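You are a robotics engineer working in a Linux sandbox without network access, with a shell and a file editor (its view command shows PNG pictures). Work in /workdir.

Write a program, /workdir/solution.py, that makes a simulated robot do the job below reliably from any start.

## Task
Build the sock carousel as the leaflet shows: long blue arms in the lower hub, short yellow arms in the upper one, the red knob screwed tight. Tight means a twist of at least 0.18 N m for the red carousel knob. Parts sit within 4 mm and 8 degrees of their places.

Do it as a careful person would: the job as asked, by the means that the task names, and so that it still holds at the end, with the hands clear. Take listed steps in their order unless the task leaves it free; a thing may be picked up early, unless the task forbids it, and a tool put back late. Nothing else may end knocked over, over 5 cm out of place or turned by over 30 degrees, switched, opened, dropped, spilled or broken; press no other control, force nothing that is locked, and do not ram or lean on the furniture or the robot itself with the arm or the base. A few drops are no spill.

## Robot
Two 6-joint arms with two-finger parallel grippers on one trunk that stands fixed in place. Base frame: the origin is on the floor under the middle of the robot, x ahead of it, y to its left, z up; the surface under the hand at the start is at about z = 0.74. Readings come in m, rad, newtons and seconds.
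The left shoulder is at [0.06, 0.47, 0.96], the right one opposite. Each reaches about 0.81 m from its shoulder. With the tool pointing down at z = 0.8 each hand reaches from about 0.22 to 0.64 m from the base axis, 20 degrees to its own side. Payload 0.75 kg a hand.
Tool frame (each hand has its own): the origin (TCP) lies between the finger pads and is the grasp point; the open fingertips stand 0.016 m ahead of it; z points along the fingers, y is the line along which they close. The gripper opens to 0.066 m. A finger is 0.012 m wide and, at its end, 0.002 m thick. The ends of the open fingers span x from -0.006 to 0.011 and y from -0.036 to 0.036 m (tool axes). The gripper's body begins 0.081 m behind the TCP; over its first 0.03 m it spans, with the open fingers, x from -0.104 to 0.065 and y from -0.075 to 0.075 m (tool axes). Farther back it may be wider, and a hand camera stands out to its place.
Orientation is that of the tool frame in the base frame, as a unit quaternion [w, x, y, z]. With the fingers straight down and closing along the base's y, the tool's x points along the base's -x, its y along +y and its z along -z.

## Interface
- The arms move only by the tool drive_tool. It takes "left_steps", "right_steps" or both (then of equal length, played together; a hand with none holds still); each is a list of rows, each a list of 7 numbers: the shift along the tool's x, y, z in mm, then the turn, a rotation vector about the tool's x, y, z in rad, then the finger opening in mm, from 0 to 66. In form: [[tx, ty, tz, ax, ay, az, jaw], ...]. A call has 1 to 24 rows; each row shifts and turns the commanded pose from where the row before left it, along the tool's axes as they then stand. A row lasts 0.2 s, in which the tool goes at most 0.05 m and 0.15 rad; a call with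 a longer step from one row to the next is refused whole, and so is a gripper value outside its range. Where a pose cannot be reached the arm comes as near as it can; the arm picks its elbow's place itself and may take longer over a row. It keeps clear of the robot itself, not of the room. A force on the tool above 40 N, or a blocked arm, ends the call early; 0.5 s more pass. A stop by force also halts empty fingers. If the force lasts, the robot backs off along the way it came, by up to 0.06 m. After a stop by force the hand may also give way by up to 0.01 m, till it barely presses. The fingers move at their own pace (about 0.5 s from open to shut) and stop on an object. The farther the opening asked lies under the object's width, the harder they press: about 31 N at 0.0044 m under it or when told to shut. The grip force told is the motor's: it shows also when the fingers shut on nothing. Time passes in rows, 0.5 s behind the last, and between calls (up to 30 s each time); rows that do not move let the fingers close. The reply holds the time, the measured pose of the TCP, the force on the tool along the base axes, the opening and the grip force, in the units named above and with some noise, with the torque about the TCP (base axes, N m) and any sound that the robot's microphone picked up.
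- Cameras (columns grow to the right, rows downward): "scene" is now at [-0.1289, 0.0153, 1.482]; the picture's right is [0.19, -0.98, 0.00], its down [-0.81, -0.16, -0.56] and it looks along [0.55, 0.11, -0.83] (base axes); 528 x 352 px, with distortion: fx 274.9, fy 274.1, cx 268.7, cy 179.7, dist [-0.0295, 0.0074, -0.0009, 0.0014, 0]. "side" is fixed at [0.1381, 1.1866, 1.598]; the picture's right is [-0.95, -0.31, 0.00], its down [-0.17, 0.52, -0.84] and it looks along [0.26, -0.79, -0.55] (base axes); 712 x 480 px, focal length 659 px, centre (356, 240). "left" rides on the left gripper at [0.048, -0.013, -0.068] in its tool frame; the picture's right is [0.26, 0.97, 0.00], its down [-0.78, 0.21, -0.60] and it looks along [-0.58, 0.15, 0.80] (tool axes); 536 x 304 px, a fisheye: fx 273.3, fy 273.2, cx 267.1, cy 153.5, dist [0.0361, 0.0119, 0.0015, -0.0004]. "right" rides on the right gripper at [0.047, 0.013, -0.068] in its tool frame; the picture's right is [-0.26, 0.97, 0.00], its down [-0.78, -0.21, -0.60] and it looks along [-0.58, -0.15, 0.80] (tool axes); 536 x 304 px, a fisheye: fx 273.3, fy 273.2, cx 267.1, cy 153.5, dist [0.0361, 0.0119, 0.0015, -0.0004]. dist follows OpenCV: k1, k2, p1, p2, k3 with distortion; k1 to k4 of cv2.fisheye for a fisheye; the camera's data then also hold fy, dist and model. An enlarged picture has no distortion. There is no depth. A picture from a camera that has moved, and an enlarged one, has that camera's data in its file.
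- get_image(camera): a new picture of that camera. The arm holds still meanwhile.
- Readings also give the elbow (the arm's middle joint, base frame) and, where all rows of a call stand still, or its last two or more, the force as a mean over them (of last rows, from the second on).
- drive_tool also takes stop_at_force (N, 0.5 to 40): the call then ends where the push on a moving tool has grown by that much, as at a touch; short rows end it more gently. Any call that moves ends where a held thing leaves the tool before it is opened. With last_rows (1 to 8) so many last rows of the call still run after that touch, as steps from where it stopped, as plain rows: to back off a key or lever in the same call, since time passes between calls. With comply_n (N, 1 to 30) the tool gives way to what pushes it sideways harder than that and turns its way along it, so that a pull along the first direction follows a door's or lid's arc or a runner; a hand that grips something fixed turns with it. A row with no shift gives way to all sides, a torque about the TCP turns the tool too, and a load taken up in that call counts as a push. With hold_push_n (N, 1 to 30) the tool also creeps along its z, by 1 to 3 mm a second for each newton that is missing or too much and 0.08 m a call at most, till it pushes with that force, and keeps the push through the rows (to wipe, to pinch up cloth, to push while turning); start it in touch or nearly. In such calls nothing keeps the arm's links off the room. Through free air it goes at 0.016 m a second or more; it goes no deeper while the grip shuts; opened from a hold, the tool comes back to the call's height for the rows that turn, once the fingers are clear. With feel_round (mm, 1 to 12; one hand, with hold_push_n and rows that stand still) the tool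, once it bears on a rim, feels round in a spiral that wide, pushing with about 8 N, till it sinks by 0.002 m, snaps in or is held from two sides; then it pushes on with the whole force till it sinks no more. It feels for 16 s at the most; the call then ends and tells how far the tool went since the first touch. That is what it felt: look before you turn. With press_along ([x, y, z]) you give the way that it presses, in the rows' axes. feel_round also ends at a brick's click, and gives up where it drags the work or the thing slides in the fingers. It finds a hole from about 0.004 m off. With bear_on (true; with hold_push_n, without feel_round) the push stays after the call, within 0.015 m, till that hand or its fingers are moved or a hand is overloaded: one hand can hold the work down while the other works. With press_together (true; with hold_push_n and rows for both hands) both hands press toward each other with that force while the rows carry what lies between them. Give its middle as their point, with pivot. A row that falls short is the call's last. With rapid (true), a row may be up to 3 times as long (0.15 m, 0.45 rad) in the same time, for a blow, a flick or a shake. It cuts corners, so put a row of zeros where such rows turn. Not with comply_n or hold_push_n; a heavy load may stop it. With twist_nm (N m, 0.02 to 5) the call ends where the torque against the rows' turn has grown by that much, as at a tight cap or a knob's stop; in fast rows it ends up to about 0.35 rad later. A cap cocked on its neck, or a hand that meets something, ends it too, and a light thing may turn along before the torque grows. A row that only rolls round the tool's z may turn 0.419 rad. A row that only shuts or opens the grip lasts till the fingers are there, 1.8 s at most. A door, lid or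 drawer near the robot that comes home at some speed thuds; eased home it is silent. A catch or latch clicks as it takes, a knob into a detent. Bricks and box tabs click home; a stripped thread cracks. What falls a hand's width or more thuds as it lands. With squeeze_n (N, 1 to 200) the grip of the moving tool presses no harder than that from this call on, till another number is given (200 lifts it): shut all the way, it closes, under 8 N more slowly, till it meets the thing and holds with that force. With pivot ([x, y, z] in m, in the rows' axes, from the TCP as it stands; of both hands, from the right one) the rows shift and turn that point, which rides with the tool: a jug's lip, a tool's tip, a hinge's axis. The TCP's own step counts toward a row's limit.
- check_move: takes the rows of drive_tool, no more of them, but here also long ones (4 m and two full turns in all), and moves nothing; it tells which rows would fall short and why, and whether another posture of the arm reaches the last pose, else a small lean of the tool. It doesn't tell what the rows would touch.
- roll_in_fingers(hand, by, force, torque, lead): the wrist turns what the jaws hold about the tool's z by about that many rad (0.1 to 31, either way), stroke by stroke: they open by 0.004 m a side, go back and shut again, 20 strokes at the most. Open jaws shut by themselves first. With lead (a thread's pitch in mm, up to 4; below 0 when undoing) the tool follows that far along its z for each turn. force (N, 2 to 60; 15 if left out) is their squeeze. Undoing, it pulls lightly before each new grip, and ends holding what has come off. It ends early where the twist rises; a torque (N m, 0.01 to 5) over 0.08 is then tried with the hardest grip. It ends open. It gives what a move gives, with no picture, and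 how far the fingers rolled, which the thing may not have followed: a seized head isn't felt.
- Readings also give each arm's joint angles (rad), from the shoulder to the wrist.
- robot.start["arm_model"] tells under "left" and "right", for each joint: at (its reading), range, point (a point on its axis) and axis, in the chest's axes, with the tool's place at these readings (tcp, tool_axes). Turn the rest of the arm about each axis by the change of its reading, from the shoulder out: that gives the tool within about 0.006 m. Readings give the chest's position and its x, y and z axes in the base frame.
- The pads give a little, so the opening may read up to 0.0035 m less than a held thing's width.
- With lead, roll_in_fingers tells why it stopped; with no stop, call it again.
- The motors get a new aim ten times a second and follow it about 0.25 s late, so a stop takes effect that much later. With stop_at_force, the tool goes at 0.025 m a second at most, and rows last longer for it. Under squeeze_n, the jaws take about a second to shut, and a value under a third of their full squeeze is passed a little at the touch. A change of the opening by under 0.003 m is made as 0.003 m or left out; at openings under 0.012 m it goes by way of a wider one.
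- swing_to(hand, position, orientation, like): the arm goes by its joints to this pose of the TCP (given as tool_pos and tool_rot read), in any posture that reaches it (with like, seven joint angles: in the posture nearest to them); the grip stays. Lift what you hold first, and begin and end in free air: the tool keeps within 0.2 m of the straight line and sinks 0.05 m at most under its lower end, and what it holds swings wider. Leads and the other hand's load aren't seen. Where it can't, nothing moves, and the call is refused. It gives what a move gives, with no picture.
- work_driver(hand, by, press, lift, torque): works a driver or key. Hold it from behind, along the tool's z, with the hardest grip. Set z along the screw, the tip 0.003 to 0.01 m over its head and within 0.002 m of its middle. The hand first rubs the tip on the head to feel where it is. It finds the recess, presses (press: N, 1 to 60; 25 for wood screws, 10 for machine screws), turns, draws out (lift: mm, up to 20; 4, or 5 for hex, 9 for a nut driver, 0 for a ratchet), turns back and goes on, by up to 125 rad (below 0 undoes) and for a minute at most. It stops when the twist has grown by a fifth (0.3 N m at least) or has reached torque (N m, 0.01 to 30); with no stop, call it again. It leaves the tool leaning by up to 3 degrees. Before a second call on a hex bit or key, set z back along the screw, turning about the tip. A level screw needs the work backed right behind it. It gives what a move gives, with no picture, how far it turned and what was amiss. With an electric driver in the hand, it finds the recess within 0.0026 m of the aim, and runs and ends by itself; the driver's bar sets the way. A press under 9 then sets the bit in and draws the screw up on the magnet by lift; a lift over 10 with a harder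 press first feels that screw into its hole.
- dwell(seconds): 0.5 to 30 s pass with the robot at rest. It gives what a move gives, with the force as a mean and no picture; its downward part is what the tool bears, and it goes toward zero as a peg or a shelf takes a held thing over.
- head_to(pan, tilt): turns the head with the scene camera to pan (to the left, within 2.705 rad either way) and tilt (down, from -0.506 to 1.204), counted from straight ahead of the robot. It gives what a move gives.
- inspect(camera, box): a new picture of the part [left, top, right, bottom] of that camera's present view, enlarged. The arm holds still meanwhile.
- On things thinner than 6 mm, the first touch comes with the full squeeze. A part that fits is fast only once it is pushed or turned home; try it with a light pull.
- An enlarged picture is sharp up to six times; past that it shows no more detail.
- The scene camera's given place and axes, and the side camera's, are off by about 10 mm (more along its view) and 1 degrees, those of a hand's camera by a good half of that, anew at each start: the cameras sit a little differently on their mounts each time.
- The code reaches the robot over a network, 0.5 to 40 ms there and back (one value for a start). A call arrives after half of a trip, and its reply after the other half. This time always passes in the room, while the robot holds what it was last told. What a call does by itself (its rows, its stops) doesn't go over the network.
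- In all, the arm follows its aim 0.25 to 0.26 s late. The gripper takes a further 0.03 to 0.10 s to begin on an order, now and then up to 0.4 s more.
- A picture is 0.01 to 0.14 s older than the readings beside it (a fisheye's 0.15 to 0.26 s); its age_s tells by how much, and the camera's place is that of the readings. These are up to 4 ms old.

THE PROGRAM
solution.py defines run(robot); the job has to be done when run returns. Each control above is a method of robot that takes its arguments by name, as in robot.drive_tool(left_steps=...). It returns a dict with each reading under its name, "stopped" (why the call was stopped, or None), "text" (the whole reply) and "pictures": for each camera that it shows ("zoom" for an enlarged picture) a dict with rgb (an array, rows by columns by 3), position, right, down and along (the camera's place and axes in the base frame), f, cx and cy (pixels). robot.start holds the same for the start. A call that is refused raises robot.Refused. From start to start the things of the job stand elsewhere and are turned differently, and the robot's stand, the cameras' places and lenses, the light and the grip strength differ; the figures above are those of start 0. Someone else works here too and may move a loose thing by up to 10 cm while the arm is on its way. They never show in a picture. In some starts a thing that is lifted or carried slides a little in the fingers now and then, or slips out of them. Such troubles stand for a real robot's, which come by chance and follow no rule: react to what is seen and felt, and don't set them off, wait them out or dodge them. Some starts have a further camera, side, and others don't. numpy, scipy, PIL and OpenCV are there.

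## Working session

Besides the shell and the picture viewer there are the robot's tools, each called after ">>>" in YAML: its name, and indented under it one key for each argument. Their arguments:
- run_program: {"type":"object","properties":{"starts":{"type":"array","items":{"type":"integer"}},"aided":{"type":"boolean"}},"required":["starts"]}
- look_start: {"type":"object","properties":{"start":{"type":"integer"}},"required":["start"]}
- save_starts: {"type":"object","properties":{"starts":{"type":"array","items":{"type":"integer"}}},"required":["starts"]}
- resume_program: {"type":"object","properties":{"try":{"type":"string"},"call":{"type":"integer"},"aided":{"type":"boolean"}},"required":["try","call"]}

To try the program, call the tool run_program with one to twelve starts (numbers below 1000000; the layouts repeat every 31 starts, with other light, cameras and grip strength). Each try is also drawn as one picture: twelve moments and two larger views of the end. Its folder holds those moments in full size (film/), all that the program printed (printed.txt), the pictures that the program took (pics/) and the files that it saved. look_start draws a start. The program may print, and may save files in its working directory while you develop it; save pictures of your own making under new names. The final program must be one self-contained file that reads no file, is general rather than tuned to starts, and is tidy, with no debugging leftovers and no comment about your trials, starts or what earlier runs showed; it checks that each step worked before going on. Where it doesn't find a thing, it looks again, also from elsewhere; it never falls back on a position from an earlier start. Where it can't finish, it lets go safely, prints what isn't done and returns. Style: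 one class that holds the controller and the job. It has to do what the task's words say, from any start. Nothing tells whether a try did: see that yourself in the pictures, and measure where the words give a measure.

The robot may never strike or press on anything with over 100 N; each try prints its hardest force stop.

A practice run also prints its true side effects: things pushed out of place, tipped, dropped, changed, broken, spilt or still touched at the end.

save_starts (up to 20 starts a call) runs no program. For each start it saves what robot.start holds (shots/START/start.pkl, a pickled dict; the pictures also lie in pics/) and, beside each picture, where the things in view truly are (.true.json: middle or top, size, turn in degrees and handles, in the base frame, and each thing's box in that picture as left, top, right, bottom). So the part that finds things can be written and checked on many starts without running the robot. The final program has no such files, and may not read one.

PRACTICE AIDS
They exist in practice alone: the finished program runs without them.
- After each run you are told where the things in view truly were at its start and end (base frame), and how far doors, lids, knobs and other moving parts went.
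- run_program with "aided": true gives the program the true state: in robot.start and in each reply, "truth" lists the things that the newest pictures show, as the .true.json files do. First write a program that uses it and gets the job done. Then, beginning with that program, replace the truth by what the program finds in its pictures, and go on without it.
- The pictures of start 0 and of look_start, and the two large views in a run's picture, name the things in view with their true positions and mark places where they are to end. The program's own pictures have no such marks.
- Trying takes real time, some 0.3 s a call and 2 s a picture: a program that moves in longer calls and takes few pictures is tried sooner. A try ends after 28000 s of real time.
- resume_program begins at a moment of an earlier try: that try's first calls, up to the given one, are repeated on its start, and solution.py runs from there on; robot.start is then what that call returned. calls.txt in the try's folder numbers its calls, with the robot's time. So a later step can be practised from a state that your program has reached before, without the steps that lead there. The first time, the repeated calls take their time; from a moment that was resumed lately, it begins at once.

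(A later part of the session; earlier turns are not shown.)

```bash
cd /workdir; cat src/75_placing.py
```

```text
    # ------------------------------------------------------------------------ fitting a part

    def stack(self):
        """The foot and the round parts that are on its rod, from below."""
        return [self.thing(name) for name in SEATS if any(thing.name == name and thing.fitted for thing in self.things)]

    def core(self):
        return np.vstack([carry(part.pose, part.shape.points) for part in self.stack()])

    def restack(self, work):
        """Makes all that is built follow one of its parts."""
        base = work.pose[:3, 3] - (SEATS[work.name] + work.proud) * UP
        for part in self.stack():
            part.pose = placed(part.pose, base + (SEATS[part.name] + part.proud) * UP)
            for k, arm in part.arms.items():
                arm.pose = at(z=arm.proud) @ slot_pose(part.pose, k)

    def built(self, *but):
        return screens_of([thing for thing in self.things if thing.fitted and thing not in but])

    def watch(self, hand, task, side, unlike):
        """Takes the other hand's camera to where it sees a task from a new side, out of the working hand's way."""
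        viewer = self.other(hand)
        bearing = heading(viewer.shoulder - task.work.pose[:3, 3]) + 35 * side + self.daring * self.random.normal()
        self.open(viewer)
        for span in 190, 300:
            q = self.viewpoint(viewer, task.points(), span, bearing, task.rise, extra=self.arm_points(hand, task.way.low),
                               screens=self.screens(hand) + self.built(task.work), unlike=unlike)
            if q is not None:
                return self.travel(viewer, q)
        raise RuntimeError("no place from which to watch")

    def view(self, hand, task):
        shot = self.snap(self.other(hand), task.points())
        shot.doubt, shot.screens = (3, 0.3), shot.screens + self.built(task.work, *task.work.arms.values())
        return shot

    def observe(self, hand, task, shots, steady=False):
        """Measures the held part against the work, which may be taken as steady; False if one does not show."""
        part, work, *arms = (Record(shape=thing.shape, pose=thing.pose)
                             for thing in (hand.held, task.work, *task.work.arms.values()))
        poses, doubt = self.pivots(hand)
        register([part, work], [[pose, work.pose] for pose in poses], shots, 14, 0.1 if steady else 0.02, arms)
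        upright = task.work.shape.kind != "hub"
        if not steady:
            shifts = block(*[np.arange(-12, 13, 2)] * 3) if len(shots) > 1 else across(shots[0], work, 12)
            work.pose = best_move(work, shots, shifts, (0,) if upright or arms else (0, -4, 4, -9, 9), [part, *arms])
        for arm in arms:
            arm.pose = work.pose @ inv(task.work.pose) @ arm.pose
        doubts = [doubt, with_arms(work, spread(0.05 if steady else 4, 0.1 if upright else (1, 1, 4)), arms)]
        fit([part, work, *arms], doubts, shots, (20, 12, 8, 5, 3, 2, 2)[not arms:])
        if min(body.match for body in (part, work, *shots)) < (0.35 if steady else 0.52 - self.daring / 100):
            return False
        if part.shape.kind == "arm" and not steady and tenon_shown(part, shots) < -0.5:
            return False
        self.set_pose(hand.held, part.pose)
        task.work.pose = work.pose
        self.restack(task.work)
        return True

    def leaves_room(self, hand, task):
        """Whether the hand, as it now holds its part, can bring it to its goal without meeting the rod or a hub."""
        postures = [inverse(hand, at(z=height) @ task.goal() @ inv(hand.grip), 1) for height in (20, 0, -12)]
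        return all(q is not None and self.clearance(hand, q, self.core(), hand.width, None, 8) > -4 for q in postures)

    def align(self, hand, task, side):
        """Brings the tip of the held part to just above its goal, as seen from two sides."""
        part, shots = hand.held, []
        for _ in range(4):
            self.watch(hand, task, side, shots)
            side = -side
            if not self.observe(hand, task, shots + [self.view(hand, task)]):
                shots = []
                continue
            turn = np.degrees(norm(gap(part.pose, task.goal())[3:]))
            if shots and turn < 3:
                for height in 6, 4, 3, 2.2, 1.5:
                    miss = self.creep(hand, carry(hand.grip, task.tip), carry(task.goal(), task.tip) + height * UP)
                    if norm(self.excess(hand)) > 10:
                        return False
                    if height < 5 and norm(miss[:2]) < 0.6:
                        break
                return True
            if not self.leaves_room(hand, task):
                return False
            if turn > 1:
                self.glide(hand, at(z=20) @ task.goal() @ inv(hand.grip), 4)
            self.creep(hand, carry(hand.grip, task.tip), carry(task.goal(), task.tip) + 11 * UP)
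            shots = [self.view(hand, task)]
        return False

    def depth(self, hand, task):
        """Looks how far the held part has gone into its place."""
        if not self.observe(hand, task, [self.view(hand, task)], True):
            return -np.inf
        miss = carry(task.goal(), task.tip) - carry(hand.held.pose, task.tip)
        return miss[2] if norm(miss[:2]) < 7 else -np.inf

    def sink(self, hand, tip, steps, wiggle=True, aim=None):
        """Lowers the held part by steps, feeling round where it catches; False if it is held up.

        The aim gives way to what guides the part, but not across an arm: there the hub would only turn along.
        """
        point, out = carry(hand.grip, tip), hand.held.pose[:2, 0]
        guided, most = (np.outer(out, out), 10) if hand.held.shape.kind == "arm" else (np.eye(2), np.inf)
        aim = carry(hand.pose, point) if aim is None else aim
        for step in steps:
            here = carry(hand.pose, point)
            aim, lag = np.r_[aim[:2] + guided @ (here - aim)[:2] / 2, here[2] - step], max(2.2, 0.4 * step)
            self.creep(hand, point, aim)
            circle = np.vstack([np.zeros(3), ring(2.5, 0, 4), carry(rz(45), ring(4, 0, 4)), np.zeros(3)])
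            for sideways in np.diff(circle, axis=0) if wiggle else ():
                if carry(hand.pose, point)[2] - aim[2] < lag:
                    break
                self.shift(hand, sideways, 2)
            if carry(hand.pose, point)[2] - aim[2] >= lag or norm(self.excess(hand)) > most:
                return False
        return True

    def descend(self, hand, q):
        """Comes to a posture from a little above it, since a long swing may end too low."""
        if self.room(hand, q, self.arm_points(self.other(hand))) < 24:
            self.park(self.other(hand))
        above = self.shifted(hand, q, (30 * UP, 15 * UP))
        self.travel(hand, next((high for high in above if self.line(hand, q, forward(hand, high), 12)), q))
        self.glide(hand, forward(hand, q))

    def enter(self, hand, task):
        """Takes the held part to the work and so far into its place that it cannot get out sideways."""
        part = hand.held
        self.descend(hand, task.way.q)
        part.task = task
        for side in 1, -1.5, 0.6:
            if self.align(hand, task, side * task.side) and task.start(part.pose[2, 3] - task.goal()[2, 3]):
                return
            self.lift_clear(hand)
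            self.measure_grip(hand)
        raise RuntimeError("the %s does not go in" % part.name)

    def lift_clear(self, hand):
        below = (hand.held.task.goal() - hand.held.pose)[2, 3]
        goals = [at(z=max(below + room, 3)) @ hand.pose for room in (25, 18, 10)]
        self.glide(hand, next((goal for goal in goals if self.line(hand, hand.q, goal, 8)), goals[-1]), 8, False)

    def height_of(self, part, task, shot):
        """How far above its place a picture shows a part, or None; brings the turn of a hub up to date."""
        base, place, arm = task.base, task.place(), part.shape.kind == "arm"
        turns = range(-8, 9, 4) if arm else range(-36, 36, 6) if part.shape.kind == "hub" else (0,)
        spins = [base.pose @ rz(turn) @ inv(base.pose) for turn in turns]
        pair = seen, below = Record(shape=part.shape, pose=place), Record(shape=base.shape, pose=base.pose)
        shot.doubt, shot.screens = (3, 0.3), shot.screens + self.built(base, part)
        register(pair, [[at(z=z) @ spin @ place, spin @ base.pose if arm else base.pose]
                        for spin in spins for z in (0, 5, 10)], [shot])
        fit(pair, [spread((0.1, 0.1, 3), (1, 1, 3)), spread(0.05, (0.2, 0.2, 3))], [shot], (10, 7, 5, 3, 2))
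        if min(seen.match, below.match + 0.15) < 0.5:
            return None
        part.pose = placed(seen.pose, place[:3, 3])
        base.pose = placed(below.pose, base.pose[:3, 3])
        return (seen.pose - place)[2, 3] - (below.pose - base.pose)[2, 3]

    def confirm(self, part):
        """Looks whether a part is in the place it was meant for, and how far it stands proud of it."""
        task = part.task
        base, viewer, place = task.base, self.other(task.hand), task.place()
        points = np.vstack([carry(place, part.shape.key), carry(base.pose, base.shape.key)])
        points = points[points[:, 2] < place[2, 3] + part.shape.height + 1]
        for hand, rise in (viewer, 28), (task.hand, 35), (viewer, 50):
            self.open(hand)
            shot = self.look(hand, points, 220, heading(hand.shoulder - base.pose[:3, 3]) + self.daring * self.random.normal(),
                             rise, 15, screens=self.screens(self.other(hand)) + self.built(base, part))
            height = shot and self.height_of(part, task, shot)
            if height is not None and -4 < height < task.leeway:
                self.count_fitted(part, height if part.shape.kind in ("arm", "knob") else 0)
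                return True
        return False

    def count_fitted(self, part, proud):
        part.fitted, part.proud = True, max(proud, 0)
        if part.shape.kind == "arm":
            part.task.base.arms[part.task.way.slot] = part
        self.restack(part.task.base)

    def leave_in_place(self, hand):
        """Lets go of a part that has been fitted, and looks whether it stays."""
        part = hand.held
        self.let_go(hand)
        if not self.confirm(part):
            self.miss(part, "is not in its place")

    # ------------------------------------------------------------------------ the round parts

    def way_down(self, hand, grip, jaw, seat):
        """The best posture from which to lower a round part along the rod, and how far above its seat it has to go free."""
        loose = [thing for thing in self.things if not thing.fitted]
        cloud, best = self.obstacles(hand, loose, self.park_posture(self.other(hand))), Record(cost=np.inf)
        for bearing in range(0, 360, 15):
            top, bottom = (placed(rz(bearing), self.foot.pose[:3, 3] + z * UP) @ inv(grip) for z in (ROD_TOP + 25, seat))
            q = self.fine(hand, top)
            if q is None or strain(q) > best.cost:
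                continue
            for fall in range(0, max(ROD_TOP - seat - 19, 1), 6):
                low = self.fine(hand, at(z=fall) @ bottom)
                if low is not None and self.clearance(hand, low, cloud, jaw, None, 8) > (3 if hand.held else 5):
                    cost = fall / 2 + strain(q) + strain(low) / 2 + np.abs(low - q).max() / 10
                    if cost < best.cost and self.line(hand, q, at(z=fall) @ bottom, 20):
                        best = Record(cost=cost, q=q, fall=fall, low=low)
                    break
        return best

    def onto_rod(self, part, steps):
        """Fetches a round part and slides it on the rod's end; gives the hand that still holds it."""
        seat, costs, knob = SEATS[part.name], {}, part.name == "knob"

        def later(hand, grasp):
            if (hand.name, grasp.style) not in costs:
                costs[hand.name, grasp.style] = self.way_down(hand, grasp.grip, min(66, grasp.width + 10), seat).cost
            return costs[hand.name, grasp.style]

        def upright(height):
            return placed(swing_onto(part.pose[:3, 2], UP) @ part.pose, carry(self.foot.pose, height * UP))

        def start(above):
            return (self.sink(hand, np.zeros(3), [above + 3, *steps], aim=upright(ROD_TOP)[:3, 3])
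                    and (not knob or self.depth(hand, task) > 1.5))

        hand = self.fetch(part, later)
        way = self.way_down(hand, hand.grip, min(66, hand.width + 11), seat)
        if way.cost == np.inf:
            raise RuntimeError("the %s is held the wrong way" % part.name)
        base = self.stack()[-1]
        task = Record(
            hand=hand, way=way, work=base if knob else self.foot, base=base, tip=np.zeros(3), start=start, side=1,
            rise=10, leeway=13 if knob else 5, goal=lambda: upright(ROD_TOP), place=lambda: upright(seat),
            points=lambda: carry(self.foot.pose, lathe((28, ROD_TOP - 35), (25, ROD_TOP + 50))))
        self.enter(hand, task)
        return hand

    def add_round(self, name):
        """Slides a round part down the rod to its seat."""
        part = self.thing(name)
        if part.fitted:
            return
        hand = self.onto_rod(part, [7, 7] if name == "cover" else [7, 7, 7])
        depth = part.pose[2, 3] - part.task.place()[2, 3] - part.task.way.fall - 5
        if depth > 30:
            self.park(self.other(hand))
        count = max(int(depth / 16), 0) + 1
        if self.sink(hand, np.zeros(3), [depth / count] * count):
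            self.sink(hand, np.zeros(3), [5], False)
        self.leave_in_place(hand)

    # ------------------------------------------------------------------------ the knob

    def set_knob(self):
        """Stands the knob on the thread."""
        knob = self.thing("knob")
        if not knob.fitted:
            hand = self.onto_rod(knob, [])
            self.sink(hand, np.zeros(3), [2, 2], False)
            self.relax(hand)
            self.leave_in_place(hand)

    def over_knob(self, knob):
        """Brings the nearer hand, open, round the knob from straight above."""
        hand = self.nearest_first(knob)[0]
        self.park(self.other(hand))
        self.open(hand)
        q = inverse(hand, at(*knob.pose[:3, 3] + KNOB_GRIP * UP) @ ry(180), 1)
        if q is None:
            raise RuntimeError("the knob is out of reach")
        q[5] = -STROKE / 2
        home = unit((hand.shoulder - knob.pose[:3, 3]) * (1, 1, 0))
        hand.exit = self.shifted(hand, q, [32 * UP + back * home for back in range(0, 61, 10)])[0]
        self.travel(hand, hand.exit)
        self.glance(hand, knob)
        self.glide(hand, placed(forward(hand, q), knob.pose[:3, 3] + KNOB_GRIP * UP))
        return hand

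    def grip_knob(self, hand, knob, roll):
        """Shuts the hand on the knob, with the wrist rolled to an angle and its axis in the knob's."""
        self.set_jaw(hand, 44)
        q = inverse(hand, placed(ry(180), hand.pose[:3, 3]), 0)
        self.swing(hand, np.r_[(hand.q if q is None else q)[:5], roll])
        self.refit(hand, knob, 0.5)
        for _ in range(3):
            if norm(self.creep(hand, np.zeros(3), knob.pose[:3, 3] + KNOB_GRIP * UP) * (1, 1, 0.4)) < 0.8:
                break
        self.set_jaw(hand, 0)
        if abs(hand.width - HOLDS["knob"][20]) > 4:
            raise RuntimeError("the knob was missed")

    def roll(self, hand, degrees, push, **stops):
        """Rolls the wrist while pushing down; True if the call was stopped."""
        count = int(abs(degrees) / 20) + 1
        rows = [[0, 0, 0, 0, 0, float(np.radians(degrees) / count), 0]] * count
        self.note(self.robot.drive_tool(**{hand.name + "_steps": rows}, hold_push_n=push, **stops))
        return bool(self.reply["stopped"])

    def leave_knob(self, hand, knob):
        """Takes the hand off the knob and looks whether the knob is down on the cover."""
        self.open(hand)
        self.swing(hand, hand.q)
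        self.swing(hand, np.r_[hand.exit[:5], hand.q[5]])
        if not self.confirm(knob):
            knob.fitted = False
            self.miss(knob, "is not on the rod")
        if knob.proud > 1.5:
            raise RuntimeError("the knob is not down on the cover")

    def run_knob_down(self):
        """Turns the knob till it resists; after a setback it first backs it off, in case it was cocked."""
        self.set_knob()
        knob = self.thing("knob")
        hand = self.over_knob(knob)
        if self.daring and knob.proud > 5:
            self.grip_knob(hand, knob, STROKE / 2)
            self.roll(hand, -STROKE, 3)
        for _ in range(10):
            self.grip_knob(hand, knob, -STROKE / 2)
            if self.roll(hand, STROKE, 4, twist_nm=TWIST / 2):
                break
            knob.pose = at(z=-PITCH * STROKE / 360) @ knob.pose
        self.leave_knob(hand, knob)

    def tighten_knob(self):
        """Turns the knob by small steps up to its twist, pushing so hard that the foot does not turn along."""
        knob = self.thing("knob")
        hand = self.over_knob(knob)
        for push in 16, 23, 30:
            self.grip_knob(hand, knob, -STROKE / 2)
            twists = [0, 0]
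            while len(twists) < 22 and np.mean(twists[-2:]) < TWIST and not self.roll(hand, 4, push):
                twists.append(abs(self.reply[hand.name + "_wrist_torque"][2]))
            if np.mean(twists[-2:]) >= TWIST:
                return self.leave_knob(hand, knob)
        raise RuntimeError("the knob does not get tight")

    # ------------------------------------------------------------------------ the foot

    def choose_site(self):
        """The best place to which the foot can slide: one hand has to reach its top from straight above."""
        here = self.foot.pose[:3, 3]
        sites = np.vstack([here, block(self.front[0] + np.arange(60, 200, 7), np.arange(-240, 241, 8), (here[2],))])
        ways = np.linspace(here, sites, 12)[..., :2]

        def room(*things):
            return cKDTree(np.vstack([carry(thing.pose, thing.shape.points)[:, :2] for thing in things])).query(ways)[0]

        near, far = np.sort([norm((sites - hand.shoulder)[:, :2], axis=1) for hand in self.hands], axis=0)
        boards, moved = room(*self.boards), norm(sites - here, axis=1)
        costs = (5 * np.maximum(near - 520, 0) + np.maximum(far - 600, 0) / 3 + moved / 20 + 15 * (moved > 0)
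                 + 2 * np.maximum(self.front[0] + 80 - sites[:, 0], 0) + 1000 * (boards.min(0) < min(84, boards[0, 0] - 1)))
        for part in self.loose(self.left) + self.loose(self.right):
            apart = room(part)
            costs += 8 * (apart.min(0) < 90) + 8 * (apart[-1] < 160)
        return sites[np.argmin(costs)]

    def off_way(self, points):
        """How far points lie to the side of the foot's way to its site."""
        way = np.linspace(self.foot.pose[:3, 3], self.site, 20)
        return cKDTree(way[:, :2]).query(points[:, :2])[0]

    def shaded(self, part):
        """Whether a part could not be taken once the arms hang round the rod."""
        apart = norm((carry(part.pose, part.shape.points) - self.site)[:, :2], axis=1).min()
        if not 160 < apart < 230:
            return apart < 230
        self.things.append(Record(name="canopy", shape=SHAPES["canopy"], pose=at(*self.site)))
        plan = self.plan_take(part)
        self.things.pop()
        return plan is None

    def make_room(self):
        """Moves the parts away that lie in the foot's way, or are needed late and would then be under the arms."""
        parts = sorted(self.loose(self.left) + self.loose(self.right), key=self.urgency)
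        early = [next((part for part in parts if part.name == name), None) for name in ("post", "blue hub", "blue arm")]
        for part in parts:
            if self.off_way(carry(part.pose, part.shape.points)).min() < 86 or part not in early and self.shaded(part):
                if self.plan_take(part):
                    self.examine_or_miss(part)
                    self.move_aside(part)

    def set_foot(self):
        """Gets the foot to a good site with room round it; chooses the site anew if the foot was moved off it."""
        if self.site is None or self.settled and norm((self.foot.pose[:3, 3] - self.site)[:2]) > 30:
            self.site, self.settled = self.choose_site(), False
        if not self.settled:
            self.make_room()
            self.slide_foot()
            self.settled = True

    def slide_foot(self):
        """Slides the foot to its site, by its rod."""
        foot = self.foot
        self.find_foot()
        shift = (self.site - foot.pose[:3, 3]) * (1, 1, 0)
        if norm(shift) < 9:
            return
        built = [thing for thing in self.things if thing.fitted]
        clouds = {hand: self.obstacles(hand, built, self.park_posture(self.other(hand))) for hand in self.hands}

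        def later(hand, grasp):
            way = [self.fine(hand, at(*shift * share) @ foot.pose @ grasp.tool) for share in (1, 0.5)]
            if not 30 < grasp.style[1] < 85 or any(q is None or self.clearance(hand, q, clouds[hand], 30) < 8 for q in way):
                return np.inf
            return abs(way[0][3]) / 10 + abs(grasp.style[1] - 65) / 5 + grasp.middle[2] / 15

        plans = filter(None, (self.choose_grasp(hand, foot, later) for hand in self.hands))
        plan = min(plans, key=lambda plan: plan.cost, default=None)
        if plan is None:
            raise RuntimeError("the foot cannot be taken")
        self.take(foot, plan, 20)
        hand = plan.hand
        goal = at(*shift) @ hand.pose
        self.glide(hand, at(z=4) @ goal, 6, False)
        self.shift(hand, (goal[:3, 3] - hand.pose[:3, 3]) * (1, 1, 0))
        self.relax(hand)
        foot.pose = at(*foot.pose[:2, 3], TABLE)
        self.restack(foot)
        self.let_go(hand, 20)
        self.park(hand)
        self.find_foot()
        if norm((self.site - foot.pose[:3, 3])[:2]) > 14 + self.daring:
            raise RuntimeError("the foot did not get to its site")

    def find_foot(self, least=0):
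        """Looks with the scene camera whether the foot stands more than a least distance off its place."""
        foot = self.foot
        shot = self.overview(carry(foot.pose, foot.shape.key), 25)
        shot.screens = shot.screens + self.built(foot)
        seen = Record(shape=foot.shape, pose=at(*foot.pose[:2, 3], TABLE))
        if self.locate(seen, shot, 25, doubt=((8, 8, 1), 0.1)) < 0.45:
            loose = [thing for thing in self.things if not thing.fitted]
            known, self.things = self.things, loose
            seen = self.search("foot", [self.overview(TABLE_VIEW)], self.area(0))
            self.things = known
        if seen.match > 0.4 and norm((seen.pose - foot.pose)[:3, 3]) > least:
            foot.pose = seen.pose
            self.restack(foot)
```

```bash
cd /workdir; cat src/80_arms.py src/90_job.py; cat exp.py
```

```text
    # ------------------------------------------------------------------------ the arms

    def ways_in(self, hand, grip, hub, headings):
        """For each heading at which an arm with this grip can be put into a hub: the cost and the postures."""
        core, ways, room = self.core(), [], None
        for bearing in headings:
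            tool = slot_pose(placed(rz(bearing), hub.pose[:3, 3]), 0) @ inv(grip)
            q, low = self.fine(hand, at(z=TENON + 25) @ tool), self.fine(hand, tool)
            if q is not None and low is not None and np.abs(q - low).max() < 25:
                room = room or room_round(hand_bodies(18), carry(inv(tool), core), 12)
                if room < (1.5 if hand.held else 5):
                    return []
                cramped = inverse(hand, at(z=TENON + 70) @ tool) is None
                ways.append(Record(cost=strain(q) + strain(low) / 2 + 90 / room + 40 * cramped, heading=bearing, q=q, low=low))
        return ways

    def way_in(self, hand, grip, hub, turning):
        """The best way to a free slot, if need be after turning the hub."""
        slots = {k: heading(slot_pose(hub.pose, k)[:3, 0]) for k in range(5) if k not in hub.arms}
        others = [bearing for bearing in range(0, 360, 20) if min(abs(wrap(bearing - slot)) for slot in slots.values()) > 6]
        ways = self.ways_in(hand, grip, hub, [*slots.values(), *(others if turning and hub.arms else ())])
        for way in ways:
            way.slot = min(slots, key=lambda k: abs(wrap(way.heading - slots[k])))
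            way.turn = wrap(way.heading - slots[way.slot])
            way.turn *= abs(way.turn) > 3
            way.cost += (25 + abs(way.turn) / 15) * bool(way.turn)
        return min(ways, key=lambda way: way.cost, default=Record(cost=np.inf, turn=0))

    def stroke(self, hand, hub, turn):
        """The best path for a fingertip that turns a hub by one of its arms, or None."""
        axis, best = hub.pose[:3, 3], None
        home, way = heading(axis - hand.shoulder), np.sign(turn)
        other = self.other(hand)
        cloud = self.obstacles(hand, hub.arms.values(), other.q if other.held else self.park_posture(other))
        own = np.vstack([carry(arm.pose, arm.shape.points) for arm in hub.arms.values()])
        for arm, lean, roll in itertools.product(hub.arms.values(), (0, 20, 35, 50), (0, 180)):
            radius, first = arm.shape.end - 5, heading(arm.pose[:3, 0])
            tool = rz(home) @ ry(180 - lean) @ rz(roll) @ at(-2.5, 0, -16)
            facing = np.radians(first + turn - home)
            girth = 3.7 + 6.5 * abs(np.sin(facing)) + 3 * abs(np.cos(facing))
            bearings = np.linspace(first - 20 * way, first + turn - np.degrees(girth / radius) * way, int(abs(turn) / 5) + 6)
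            poses = [at(*carry(at(*axis) @ rz(bearing), (radius, 0, 23))) @ tool for bearing in bearings]
            path = [self.fine(hand, pose) for pose in (at(z=35) @ poses[0], *poses, at(z=35) @ poses[-1])]
            if all(q is not None for q in path) and np.abs(np.diff(path, axis=0)).max() < 25:
                cost = np.mean([strain(q) for q in path]) + lean / 3 + roll / 60
                if ((best is None or cost < best.cost) and self.clearance(hand, path[1], own, 0, None, 8) > 5
                        and all(self.clearance(hand, q, cloud, 0, None, 15) > 10 for q in path)):
                    best = Record(cost=cost, hand=hand, path=path)
        return best

    def turn_hub(self, hub, turn):
        """Turns a hub by about so many degrees, or by a part of that if no more can be reached."""
        for turn in turn, turn / 2, turn - 360 * np.sign(turn), turn / 4:
            strokes = [self.stroke(hand, hub, turn) for hand in self.hands if not hand.held]
            if any(strokes):
                break
        else:
            raise RuntimeError("the hub cannot be turned")
        stroke = min(filter(None, strokes), key=lambda stroke: stroke.cost)
        hand = stroke.hand
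        self.park(self.other(hand))
        self.set_jaw(hand, 0)
        self.travel(hand, stroke.path[0])
        self.glide(hand, forward(hand, stroke.path[1]))
        self.follow(hand, stroke.path[2:-1], False)
        self.follow(hand, stroke.path[-3:-2], False)
        self.glide(hand, at(z=35) @ hand.pose)
        hub.pose = hub.pose @ rz(turn)
        self.restack(hub)
        self.find_turn(hand, hub)

    def bring_slot(self, hand, grip, hub):
        """Turns a hub till a free slot stands where a hand with this grip can fill it."""
        for _ in range(3):
            turn = self.way_in(hand, grip, hub, True).turn
            if turn:
                self.turn_hub(hub, turn)

    def find_turn(self, hand, hub):
        """Measures how a hub is turned, by its arms."""
        self.open(hand)
        arms, points = list(hub.arms.values()), carry(hub.pose, ring(hub.arms[min(hub.arms)].shape.end, 28, 8))
        shots = [self.look(hand, points, 270, heading(hand.shoulder - hub.pose[:3, 3]), 55, 20), self.overview(points, 20)]
        shots, first, best = [shot for shot in shots if shot], hub.pose, (-np.inf, hub.pose)
        for shot in shots:
            shot.doubt = (3, 0.2)
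        for turn in range(-180, 180, 2):
            hub.pose = first @ rz(turn)
            self.restack(hub)
            score = sum(sum(slide(thing, [shot], grid(6, 3), 4) for thing in (hub, *arms)).max() for shot in shots)
            best = max(best, (score - abs(turn) / 1000, hub.pose), key=lambda option: option[0])
        hub.pose = best[1]
        self.restack(hub)
        fit([hub, *arms], [spread(2, (1, 1, 3))] * (len(arms) + 1), shots, (16, 12, 8, 5, 3, 2))
        turns = [heading((inv(slot_pose(hub.pose, k)) @ arm.pose)[:3, 0]) for k, arm in hub.arms.items()]
        hub.pose = placed(hub.pose @ rz(np.mean(turns)), first[:3, 3])
        self.restack(hub)

    def buried(self, part):
        """Whether another loose part lies over a part."""
        own = carry(part.pose, part.shape.points)
        tree = cKDTree(own[:, :2])
        for other in self.things:
            if other is not part and not other.fitted:
                points = carry(other.pose, other.shape.points)
                apart, nearest = tree.query(points[:, :2])
                if (apart < 4).any() and np.mean((points[:, 2] - own[nearest, 2])[apart < 4]) > 0:
                    return True
        return False

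    def urgency(self, part):
        """Sorts loose parts: those on top of others and near the rod come first, then the upright ones."""
        apart = norm((carry(part.pose, part.shape.middle) - self.site)[:2])
        return (1000 * self.buried(part) - 300 * (apart < 220) + 100 * (part.pose[2, 2] < 0.7) + min(apart, 400)
                + 20 * self.daring * self.random.random())

    def add_arm(self, name, count):
        """Puts one more arm into a hub, unless it has so many, and sees that all are down in their slots."""
        hub, costs = self.thing(name), {}

        def later(hand, grasp):
            key = hand.name, grasp.style, hub.pose.tobytes()
            if key not in costs:
                upright = abs(grasp.across[1]) > 0.9 and grasp.grip[2, 2] < 0
                costs[key] = self.way_in(hand, grasp.grip, hub, True).cost + 0.3 * grasp.middle[0] if upright else np.inf
            return costs[key]

        if len(hub.arms) < count:
            arms = [thing for thing in self.things if thing.name == hub.name.replace("hub", "arm") and not thing.fitted]
            arms.sort(key=self.urgency)
            arm = next(filter(self.plan_take, arms), arms[0])
            self.insert(self.fetch(arm, later, lambda plan: self.bring_slot(plan.last, plan.final.grip, hub)), hub)
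        for arm in hub.arms.values():
            for _ in range(2):
                if arm.proud > 2.6:
                    self.press_home(arm)
            if arm.proud > 3.5 + self.daring / 5:
                raise RuntimeError("a %s does not go down" % arm.name)

    def insert(self, hand, hub):
        """Puts the arm in a hand into a free slot."""
        arm = hand.held
        if self.way_in(hand, hand.grip, hub, False).cost == np.inf:
            self.bring_slot(hand, hand.grip, hub)
        way = self.way_in(hand, hand.grip, hub, False)
        if way.cost == np.inf:
            raise RuntimeError("no free slot is within reach")

        def start(above):
            self.sink(hand, task.tip, [above + 2, 4], False, carry(task.goal(), task.tip))
            depth = self.depth(hand, task)
            for enough, wiggle in (TENON - 2, False), (12, True):
                if 1 < depth < enough:
                    if wiggle:
                        self.relax(hand)
                    count = int((TENON + 2 - depth) / 5) + 1
                    out = arm.pose[:3, 0] * (1, 1, 0)
                    in_line = hub.pose[:3, 3] + out * ((carry(arm.pose, task.tip) - hub.pose[:3, 3]) @ out)
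                    self.sink(hand, task.tip, [(TENON + 2 - depth) / count] * count, wiggle, in_line)
                    depth = self.depth(hand, task)
            return depth > 10

        home = heading(self.other(hand).shoulder - hub.pose[:3, 3])
        task = Record(
            hand=hand, way=way, work=hub, base=hub, tip=-TENON * UP, start=start, rise=25, leeway=14,
            side=np.sign(wrap(way.heading - home, 180)) or 1,
            goal=lambda: slot_pose(hub.pose, way.slot) @ at(0.6, 0, TENON), place=lambda: slot_pose(hub.pose, way.slot),
            points=lambda: np.vstack([carry(hub.pose, hub.shape.key[::4]),
                                      carry(arm.pose, np.vstack([block((-6, 6), (-4, 4), (-20, -10, 10)), (70, 0, 5)]))]))
        self.enter(hand, task)
        self.relax(hand)
        self.leave_in_place(hand)

    def press_home(self, arm):
        """Presses an arm that stands proud into its slot, with the shut fingers' lowest edge over its tenon."""
        spot, options = carry(arm.pose, (5, 0, 9.5)), []
        for hand in self.hands:
            cloud = self.obstacles(hand, [arm], self.park_posture(self.other(hand)))
            for turn, lean, (roll, edge) in itertools.product(range(-75, 76, 25), (25, 40, 55), ((0, 9), (180, -4))):
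                tool = at(*spot) @ rz(heading(-arm.pose[:3, 0]) + turn) @ ry(180 - lean) @ rz(roll) @ at(-edge, 0, -16)
                low, high = self.fine(hand, tool), self.fine(hand, at(z=30) @ tool)
                if low is not None and high is not None and all(self.clearance(hand, q, cloud, 0) > 2 for q in (low, high)):
                    cost = strain(low) + abs(turn) / 5 + lean / 4 + 15 * (hand is not arm.task.hand)
                    options.append((cost + self.daring * self.random.random(), hand, high, np.array([edge, 0, 16.0])))
        if not options:
            raise RuntimeError("the %s cannot be pressed" % arm.name)
        _, hand, high, tip = min(options, key=lambda option: option[0])
        self.set_jaw(hand, 0)
        self.travel(hand, high)
        for height in 12, 6, 3:
            self.creep(hand, tip, spot + height * UP)
        self.creep(hand, tip, spot - (arm.proud + 4) * UP, 2)
        self.glide(hand, forward(hand, high))
        if not self.confirm(arm):
            arm.proud = 0

    def line_up(self):
        """Turns the yellow arms over the blue ones."""
        lower, upper = self.thing("blue hub"), self.thing("yellow hub")
        for _ in range(5):
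            self.park(self.right)
            for hub in lower, upper:
                self.find_turn(self.left, hub)
            turn = wrap(heading(lower.pose[:3, 0]) - heading(upper.pose[:3, 0]), 72)
            if abs(turn) < 2.5:
                return
            self.turn_hub(upper, turn)

    # ------------------------------------------------------------------------ the job

    def empty_hands(self):
        """Gets both hands empty, open and parked."""
        self.sag = 0
        for hand in self.hands:
            self.swing(hand, hand.q)
        for hand in self.hands:
            shared = hand.held and hand.held in (self.foot, self.other(hand).held)
            if shared or not hand.held and self.room(hand, hand.q, self.obstacles(hand)) < 10:
                self.let_go(hand)
        for hand in self.hands:
            if hand.held:
                if hand.held.task:
                    self.lift_clear(hand)
                hand.held.task = None
                self.put_down(hand)
        for hand in self.hands:
            self.park(hand)
            self.open(hand)

    def recover(self):
        """Tidies up after a setback, and finds what was lost or has moved."""
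        self.empty_hands()
        if self.foot and self.foot.fitted:
            self.find_foot(7)
            for hub in self.stack():
                if hub.arms:
                    self.find_turn(self.left, hub)
        while self.lost:
            self.find_again(self.lost[0])
        if self.site is not None:
            self.set_foot()

    def persist(self, step, *arguments):
        """Does a step; after a setback it tidies up and tries again, each time with more varied choices."""
        for attempt in range(ATTEMPTS):
            self.daring = 5 * attempt
            try:
                if attempt:
                    self.recover()
                return step(*arguments)
            except self.troubles as trouble:
                print("Setback: %s." % trouble)
        raise RuntimeError("too many setbacks")

    def prepare(self):
        for hand in self.hands:
            self.swing(hand, hand.q)
        for hand in self.hands:
            self.park(hand)
        self.calibrate_all(self.first_look())
        for hand in self.hands:
            self.survey(hand)
            self.park(hand)
        self.foot.fitted = True

    def steps(self):
        """The job's steps in the leaflet's order: what each is called, its method and its arguments."""
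        yield "finding the parts", self.prepare
        yield "setting the foot", self.set_foot
        for name in "post", "blue hub", "spool", "yellow hub":
            yield "the " + name, self.add_round, name
            for count in range(1, 6) if name.endswith("hub") else ():
                yield "arm %d of the %s" % (count, name), self.add_arm, name, count
        yield "the cover", self.add_round, "cover"
        yield "setting the knob on the rod", self.set_knob
        yield "lining the arms up", self.line_up
        yield "screwing the knob on", self.run_knob_down
        yield "tightening the knob", self.tighten_knob

    def stand_clear(self):
        """Sets down what the hands hold, and takes them away."""
        for attempt in range(3):
            self.daring = 10 * attempt
            try:
                return self.empty_hands()
            except self.troubles as trouble:
                print("Setback: %s." % trouble)

    def build(self):
        steps = list(self.steps())
        try:
            while steps:
                self.persist(*steps[0][1:])
                steps.pop(0)
        except self.troubles:
            print("Not done: %s." % ", ".join(step[0] for step in steps))
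        self.stand_clear()


def run(robot):
    CarouselBuilder(robot).build()
"dev: logging subclass"
from dev import *
import tru
from t10 import report
import builtins,resource
core.print=lambda *a: log('PRINT',*a,[f.name for f in traceback.extract_tb(sys.exc_info()[2]) if f.filename.endswith('core.py')][1:] if sys.exc_info()[0] else '')
core.ATTEMPTS=5
D=[1,1,1,57.3,57.3,57.3]
class Dev(CarouselBuilder):
    n=0
    def snap(self,*a,**k):
        s=super().snap(*a,**k); Dev.n+=1; s.n=Dev.n; return s
    def overview(self,*a,**k):
        s=super().overview(*a,**k); Dev.n+=1; s.n=Dev.n; return s
    def save(self,things,shots,tag):
        for s in shots: cv2.imwrite(f'{s.n:03d}_{tag}.jpg'.replace(' ',''),draw(things,s))
    def locate(self,thing,shots,*a,**k):
        p=thing.pose; m=super().locate(thing,shots,*a,**k); shots=[shots]; log(' locate',shots[0].n,thing.shape.kind,'%.2f %d'%(m,thing.score),thing.pose[:3,3],gap(p,thing.pose)*D); self.save([thing],shots,thing.shape.kind); return m
    def swing(self,hand,q):
        try: super().swing(hand,q)
        except self.robot.Refused:
            o=self.other(hand); log(' refused',hand.name,hand.q.round(),'->',q.round(),forward(hand,q)[:3,3].round(),'room %.0f'%self.room(hand,q,self.arm_points(o)),'other',o.q.round()); raise
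    def creep(self,hand,point,target,*a):
        e=target-carry(hand.pose,point); a0=forward(hand,hand.aim)[:3,3]; m=super().creep(hand,point,target,*a); log('  creep',e.round(1),'cmd',(forward(hand,hand.aim)[:3,3]-a0).round(1),'->',m.round(1),'F',self.reply[hand.name+'_contact_force'],'ex %.1f'%norm(self.excess(hand))); return m
    def leaves_room(self,hand,task):
        r=super().leaves_room(hand,task); r or log('NOROOM',hand.name); return r
    def bottom_out(self,hand,thing,grasp):
        p=hand.pose; super().bottom_out(hand,thing,grasp); grasp.deeper.any() and log(' deeper',(hand.pose-p)[:3,3].round(1))
    def sink(self,hand,tip,steps,*a,**k):
        z=hand.pose[2,3]; c=self.robot.n; r=super().sink(hand,tip,steps,*a,**k); log(' sink',r,'%.1f of %.1f'%(z-hand.pose[2,3],sum(steps)),'extra calls',self.robot.n-c-len(steps)); return r
    def glide(self,hand,goal,*a,**k):
        r=super().glide(hand,goal,*a,**k); log('  glide',hand.name,goal[:3,3].round(),'miss',(goal[:3,3]-hand.pose[:3,3]).round(1),np.degrees(gap(hand.pose,goal)[3:]).round(1),'q',hand.q.round(0),'F',self.reply[hand.name+'_contact_force'],'w %.1f'%hand.width); return r
    def set_jaw(self,hand,*a):
        p=hand.pose; super().set_jaw(hand,*a)
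        if a[0]==0 or len(a)>1: log('  jaw',hand.name,a,'%.1f'%hand.width,self.reply[hand.name+'_grasp_force'],(hand.pose[:3,3]-p[:3,3]).round(1))
    def spy_fit(self,f,*a,**k):
        old=core.fit; seen=[]
        def g(things,d,shots,*b): r=old(things,d,shots,*b); seen.append((things,shots)); return r
        core.fit=g
        try: return f(*a,**k),seen[-1]
        finally: core.fit=old
    def observe(self,hand,task,shots,steady=False):
        p,w=hand.held.pose,task.work.pose; c=[s.pose for s in shots]
        pickle.dump(dict(shots=[pack(s)|dict(rgb=cv2.imencode('.jpg',s.rgb.clip(0,255).astype(np.uint8),[1,96])[1],doubt=s.doubt,screens=[(a,k,t) for a,k,t in s.screens if len(k.corners)<17]) for s in shots],part=(hand.held.name,p),work=(task.work.name,w),arms=[(a.name,a.pose) for a in task.work.arms.values()],pivots=self.pivots(hand),steady=steady),open(f'obs_{shots[-1].n:03d}.pkl','wb'))
        r,((part,work,*arms),_)=self.spy_fit(super().observe,hand,task,shots,steady); self.save([part,work,*arms],shots,'obs')
        log(' observe',[s.n for s in shots],r,'%.2f %.2f'%(part.match,work.match),np.array([s.match for s in shots]),'part',(gap(p,part.pose)*D).round(1),'work',(work.pose[:3,3]-w[:3,3]).round(1),np.degrees(gap(w,work.pose)[3:]).round(1),'cam',*[(s.pose-a)[:3,3].round(1) for s,a in zip(shots,c)],'sep %.0f'%angle(shots[0].pose[:3,3]-w[:3,3]-(238*UP if task.work is self.foot else 0),shots[-1].pose[:3,3]-w[:3,3]-(238*UP if task.work is self.foot else 0)),'tip',(carry(inv(task.goal()),carry(part.pose,task.tip))-task.tip).round(1)); return r
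    def height_of(self,part,task,shot):
        c=shot.pose; r,(pair,_)=self.spy_fit(super().height_of,part,task,shot); self.save(pair,[shot],'conf'); log(' height',shot.n,part.name,r and round(r,1),np.array([t.match for t in pair]),'cam',(shot.pose-c)[:3,3].round(1)); return r
    def confirm(self,part):
        r=super().confirm(part); log('confirm',part.name,r); return r
    def refit(self,hand,thing,tilt):
        p=thing.pose; old=self.snap; keep=[]
        def sn(*a,**k): keep.append(old(*a,**k)); return keep[-1]
        self.snap=sn
        try: super().refit(hand,thing,tilt)
        finally: del self.snap
        self.save([thing],keep,'grip'); log(' grip',keep[0].n,(gap(p,thing.pose)*D).round(1))
    def roll(self,hand,*a,**k):
        r=super().roll(hand,*a,**k); R=self.reply; n=hand.name; log(' roll',a,'q6 %.1f'%hand.q[5],hand.pose[:3,3].round(1),'F',R[n+'_contact_force'],'T',R[n+'_wrist_torque'],'w %.1f'%hand.width); return r
    def press_home(self,arm): p=arm.proud; super().press_home(arm); log('PRESS %.1f -> %.1f'%(p,arm.proud))
    def put_down(self,hand): t=hand.held; super().put_down(hand); log('PUT',t.name,t.pose[:3,3].round(),'tilt %.0f'%angle(t.pose[:3,2],UP))
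    def choose_site(self): s=super().choose_site(); log('site',self.foot.pose[:3,3].round(),s.round(),[int(norm((s-h.shoulder)[:2])) for h in self.hands]); return s
    def plan_fetch(self,thing,later):
        t=time.process_time(); p=super().plan_fetch(thing,later); log('plan',thing.name,thing.pose[:3,3].round(),p and (p.hand.name,p.last.name,p.grasp.style[:4],p.final.style[:4],'room %.1f cost %.0f'%(p.room,p.cost),p.q.round()),'%.1fs'%(time.process_time()-t)); return p
    def enter(self,hand,task):
        log('enter',hand.name,hand.held.name,' '.join('%s=%s'%(k,np.round(v)) for k,v in vars(task.way).items())); return super().enter(hand,task)
    def meeting(self,g,*a):
        t=time.process_time(); q=super().meeting(g,*a); log('meeting',q.round(),forward(g,q)[:3,3].round(),'%.1fs'%(time.process_time()-t)); return q
    def survey(self,hand):
        t=time.process_time(); shots=super().survey(hand); self.save(self.things+self.boards,shots,'survey'); pickle.dump([pack(s)|dict(screens=s.screens) for s in shots],open(f'survey_{hand.name}.pkl','wb')); log('survey',[s.size for s in shots],[int(s.f) for s in shots],'%.0fs'%(time.process_time()-t)); return shots
    def first_look(self):
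        s=super().first_look(); pickle.dump(pack(s)|dict(screens=s.screens),open('scene.pkl','wb')); log('rough',self.front,report(self,start_no())); return s
    def calibrate_all(self,shot):
        e=self.eye; super().calibrate_all(shot); log('eye',gap(e,self.eye)*D,self.front); log('cal',[(h.offset,gap(h.nominal,h.mount)[:3]) for h in self.hands],np.array([s.miss for s in self.sightings]))
    def prepare(self):
        super().prepare(); log('fine',report(self,start_no(),False),np.array([x.match for x in self.boards]))
    def search(self,name,shots,region):
        t=super().search(name,shots,region)
        if region.sum()<2000 or self.lost:
            self.save([t],shots,'exam'); log(' examine',shots[0].n,name,'%.2f'%t.match,t.pose[:3,3].round(1),'hd %.0f tilt %.0f'%(heading(t.pose[:3,0]),angle(t.pose[:3,2],UP)))
        return t
    def turn_hub(self,hub,turn):
        p=hub.pose; log('turn',turn); super().turn_hub(hub,turn); log(' turned %.1f'%heading((inv(p)@hub.pose)[:3,0]))
    def find_turn(self,hand,hub):
        old=core.fit; t=time.process_time()
        def f(things,d,shots,*a):
            r=old(things,d,shots,*a); self.save(things,shots,'turn'); log(' find_turn',shots[0].n,np.array([x.match for x in things]),np.array([heading(x.pose[:3,0])%72 for x in things]).round(1)); return r
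        core.fit=f
        try: super().find_turn(hand,hub)
        finally: core.fit=old
    def checkpoint(self,tag):
        r=self.robot; rep=self.reply; tr=self.troubles; tasks=[(t,t.task) for t in self.things+self.lost]; self.robot=self.reply=self.troubles=None
        for t,_ in tasks: t.task=None
        pickle.dump((self,Dev.n),open(f'cp_{tag}.pkl','wb')); self.robot=r; self.reply=rep; self.troubles=tr
        for t,k in tasks: t.task=k
        log('CHECKPOINT',tag,'call',r.n,'t',rep['time'],'real %.0f cpu %.0f mem %d'%(time.time()-r.t0,time.process_time(),resource.getrusage(0).ru_maxrss//1024))
def start_no(): return int(os.getcwd().split('start')[-1].split('_')[0])
def resume(robot,run,tag):
    b,Dev.n=pickle.load(open(f'/workdir/runs/{run}/cp_{tag}.pkl','rb')); r=Spy(robot); now=robot.start; r.start=pickle.load(open(f'/workdir/runs/{run}/start.pkl','rb')); pickle.dump(r.start,open('start.pkl','wb')); b.robot=r; b.troubles=(RuntimeError,r.Refused); b.note(now)
    for t in b.things+b.boards+b.lost: t.shape=SHAPES[t.name]
    return b
def go(robot,run=None,tag=None,last=99):
    try:
        if run: b=resume(robot,run,tag)
        else: b=Dev(Spy(robot)); pickle.dump(robot.start,open('start.pkl','wb'))
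        for k,step in enumerate(b.steps()):
            if run and k<=tag: continue
            if k>last: break
            log('STEP',k,step[0]); b.persist(*step[1:]); b.checkpoint(k)
        if last==99: b.stand_clear()
        log('DONE')
        return b
    except Exception: log('FAILED',traceback.format_exc())
```

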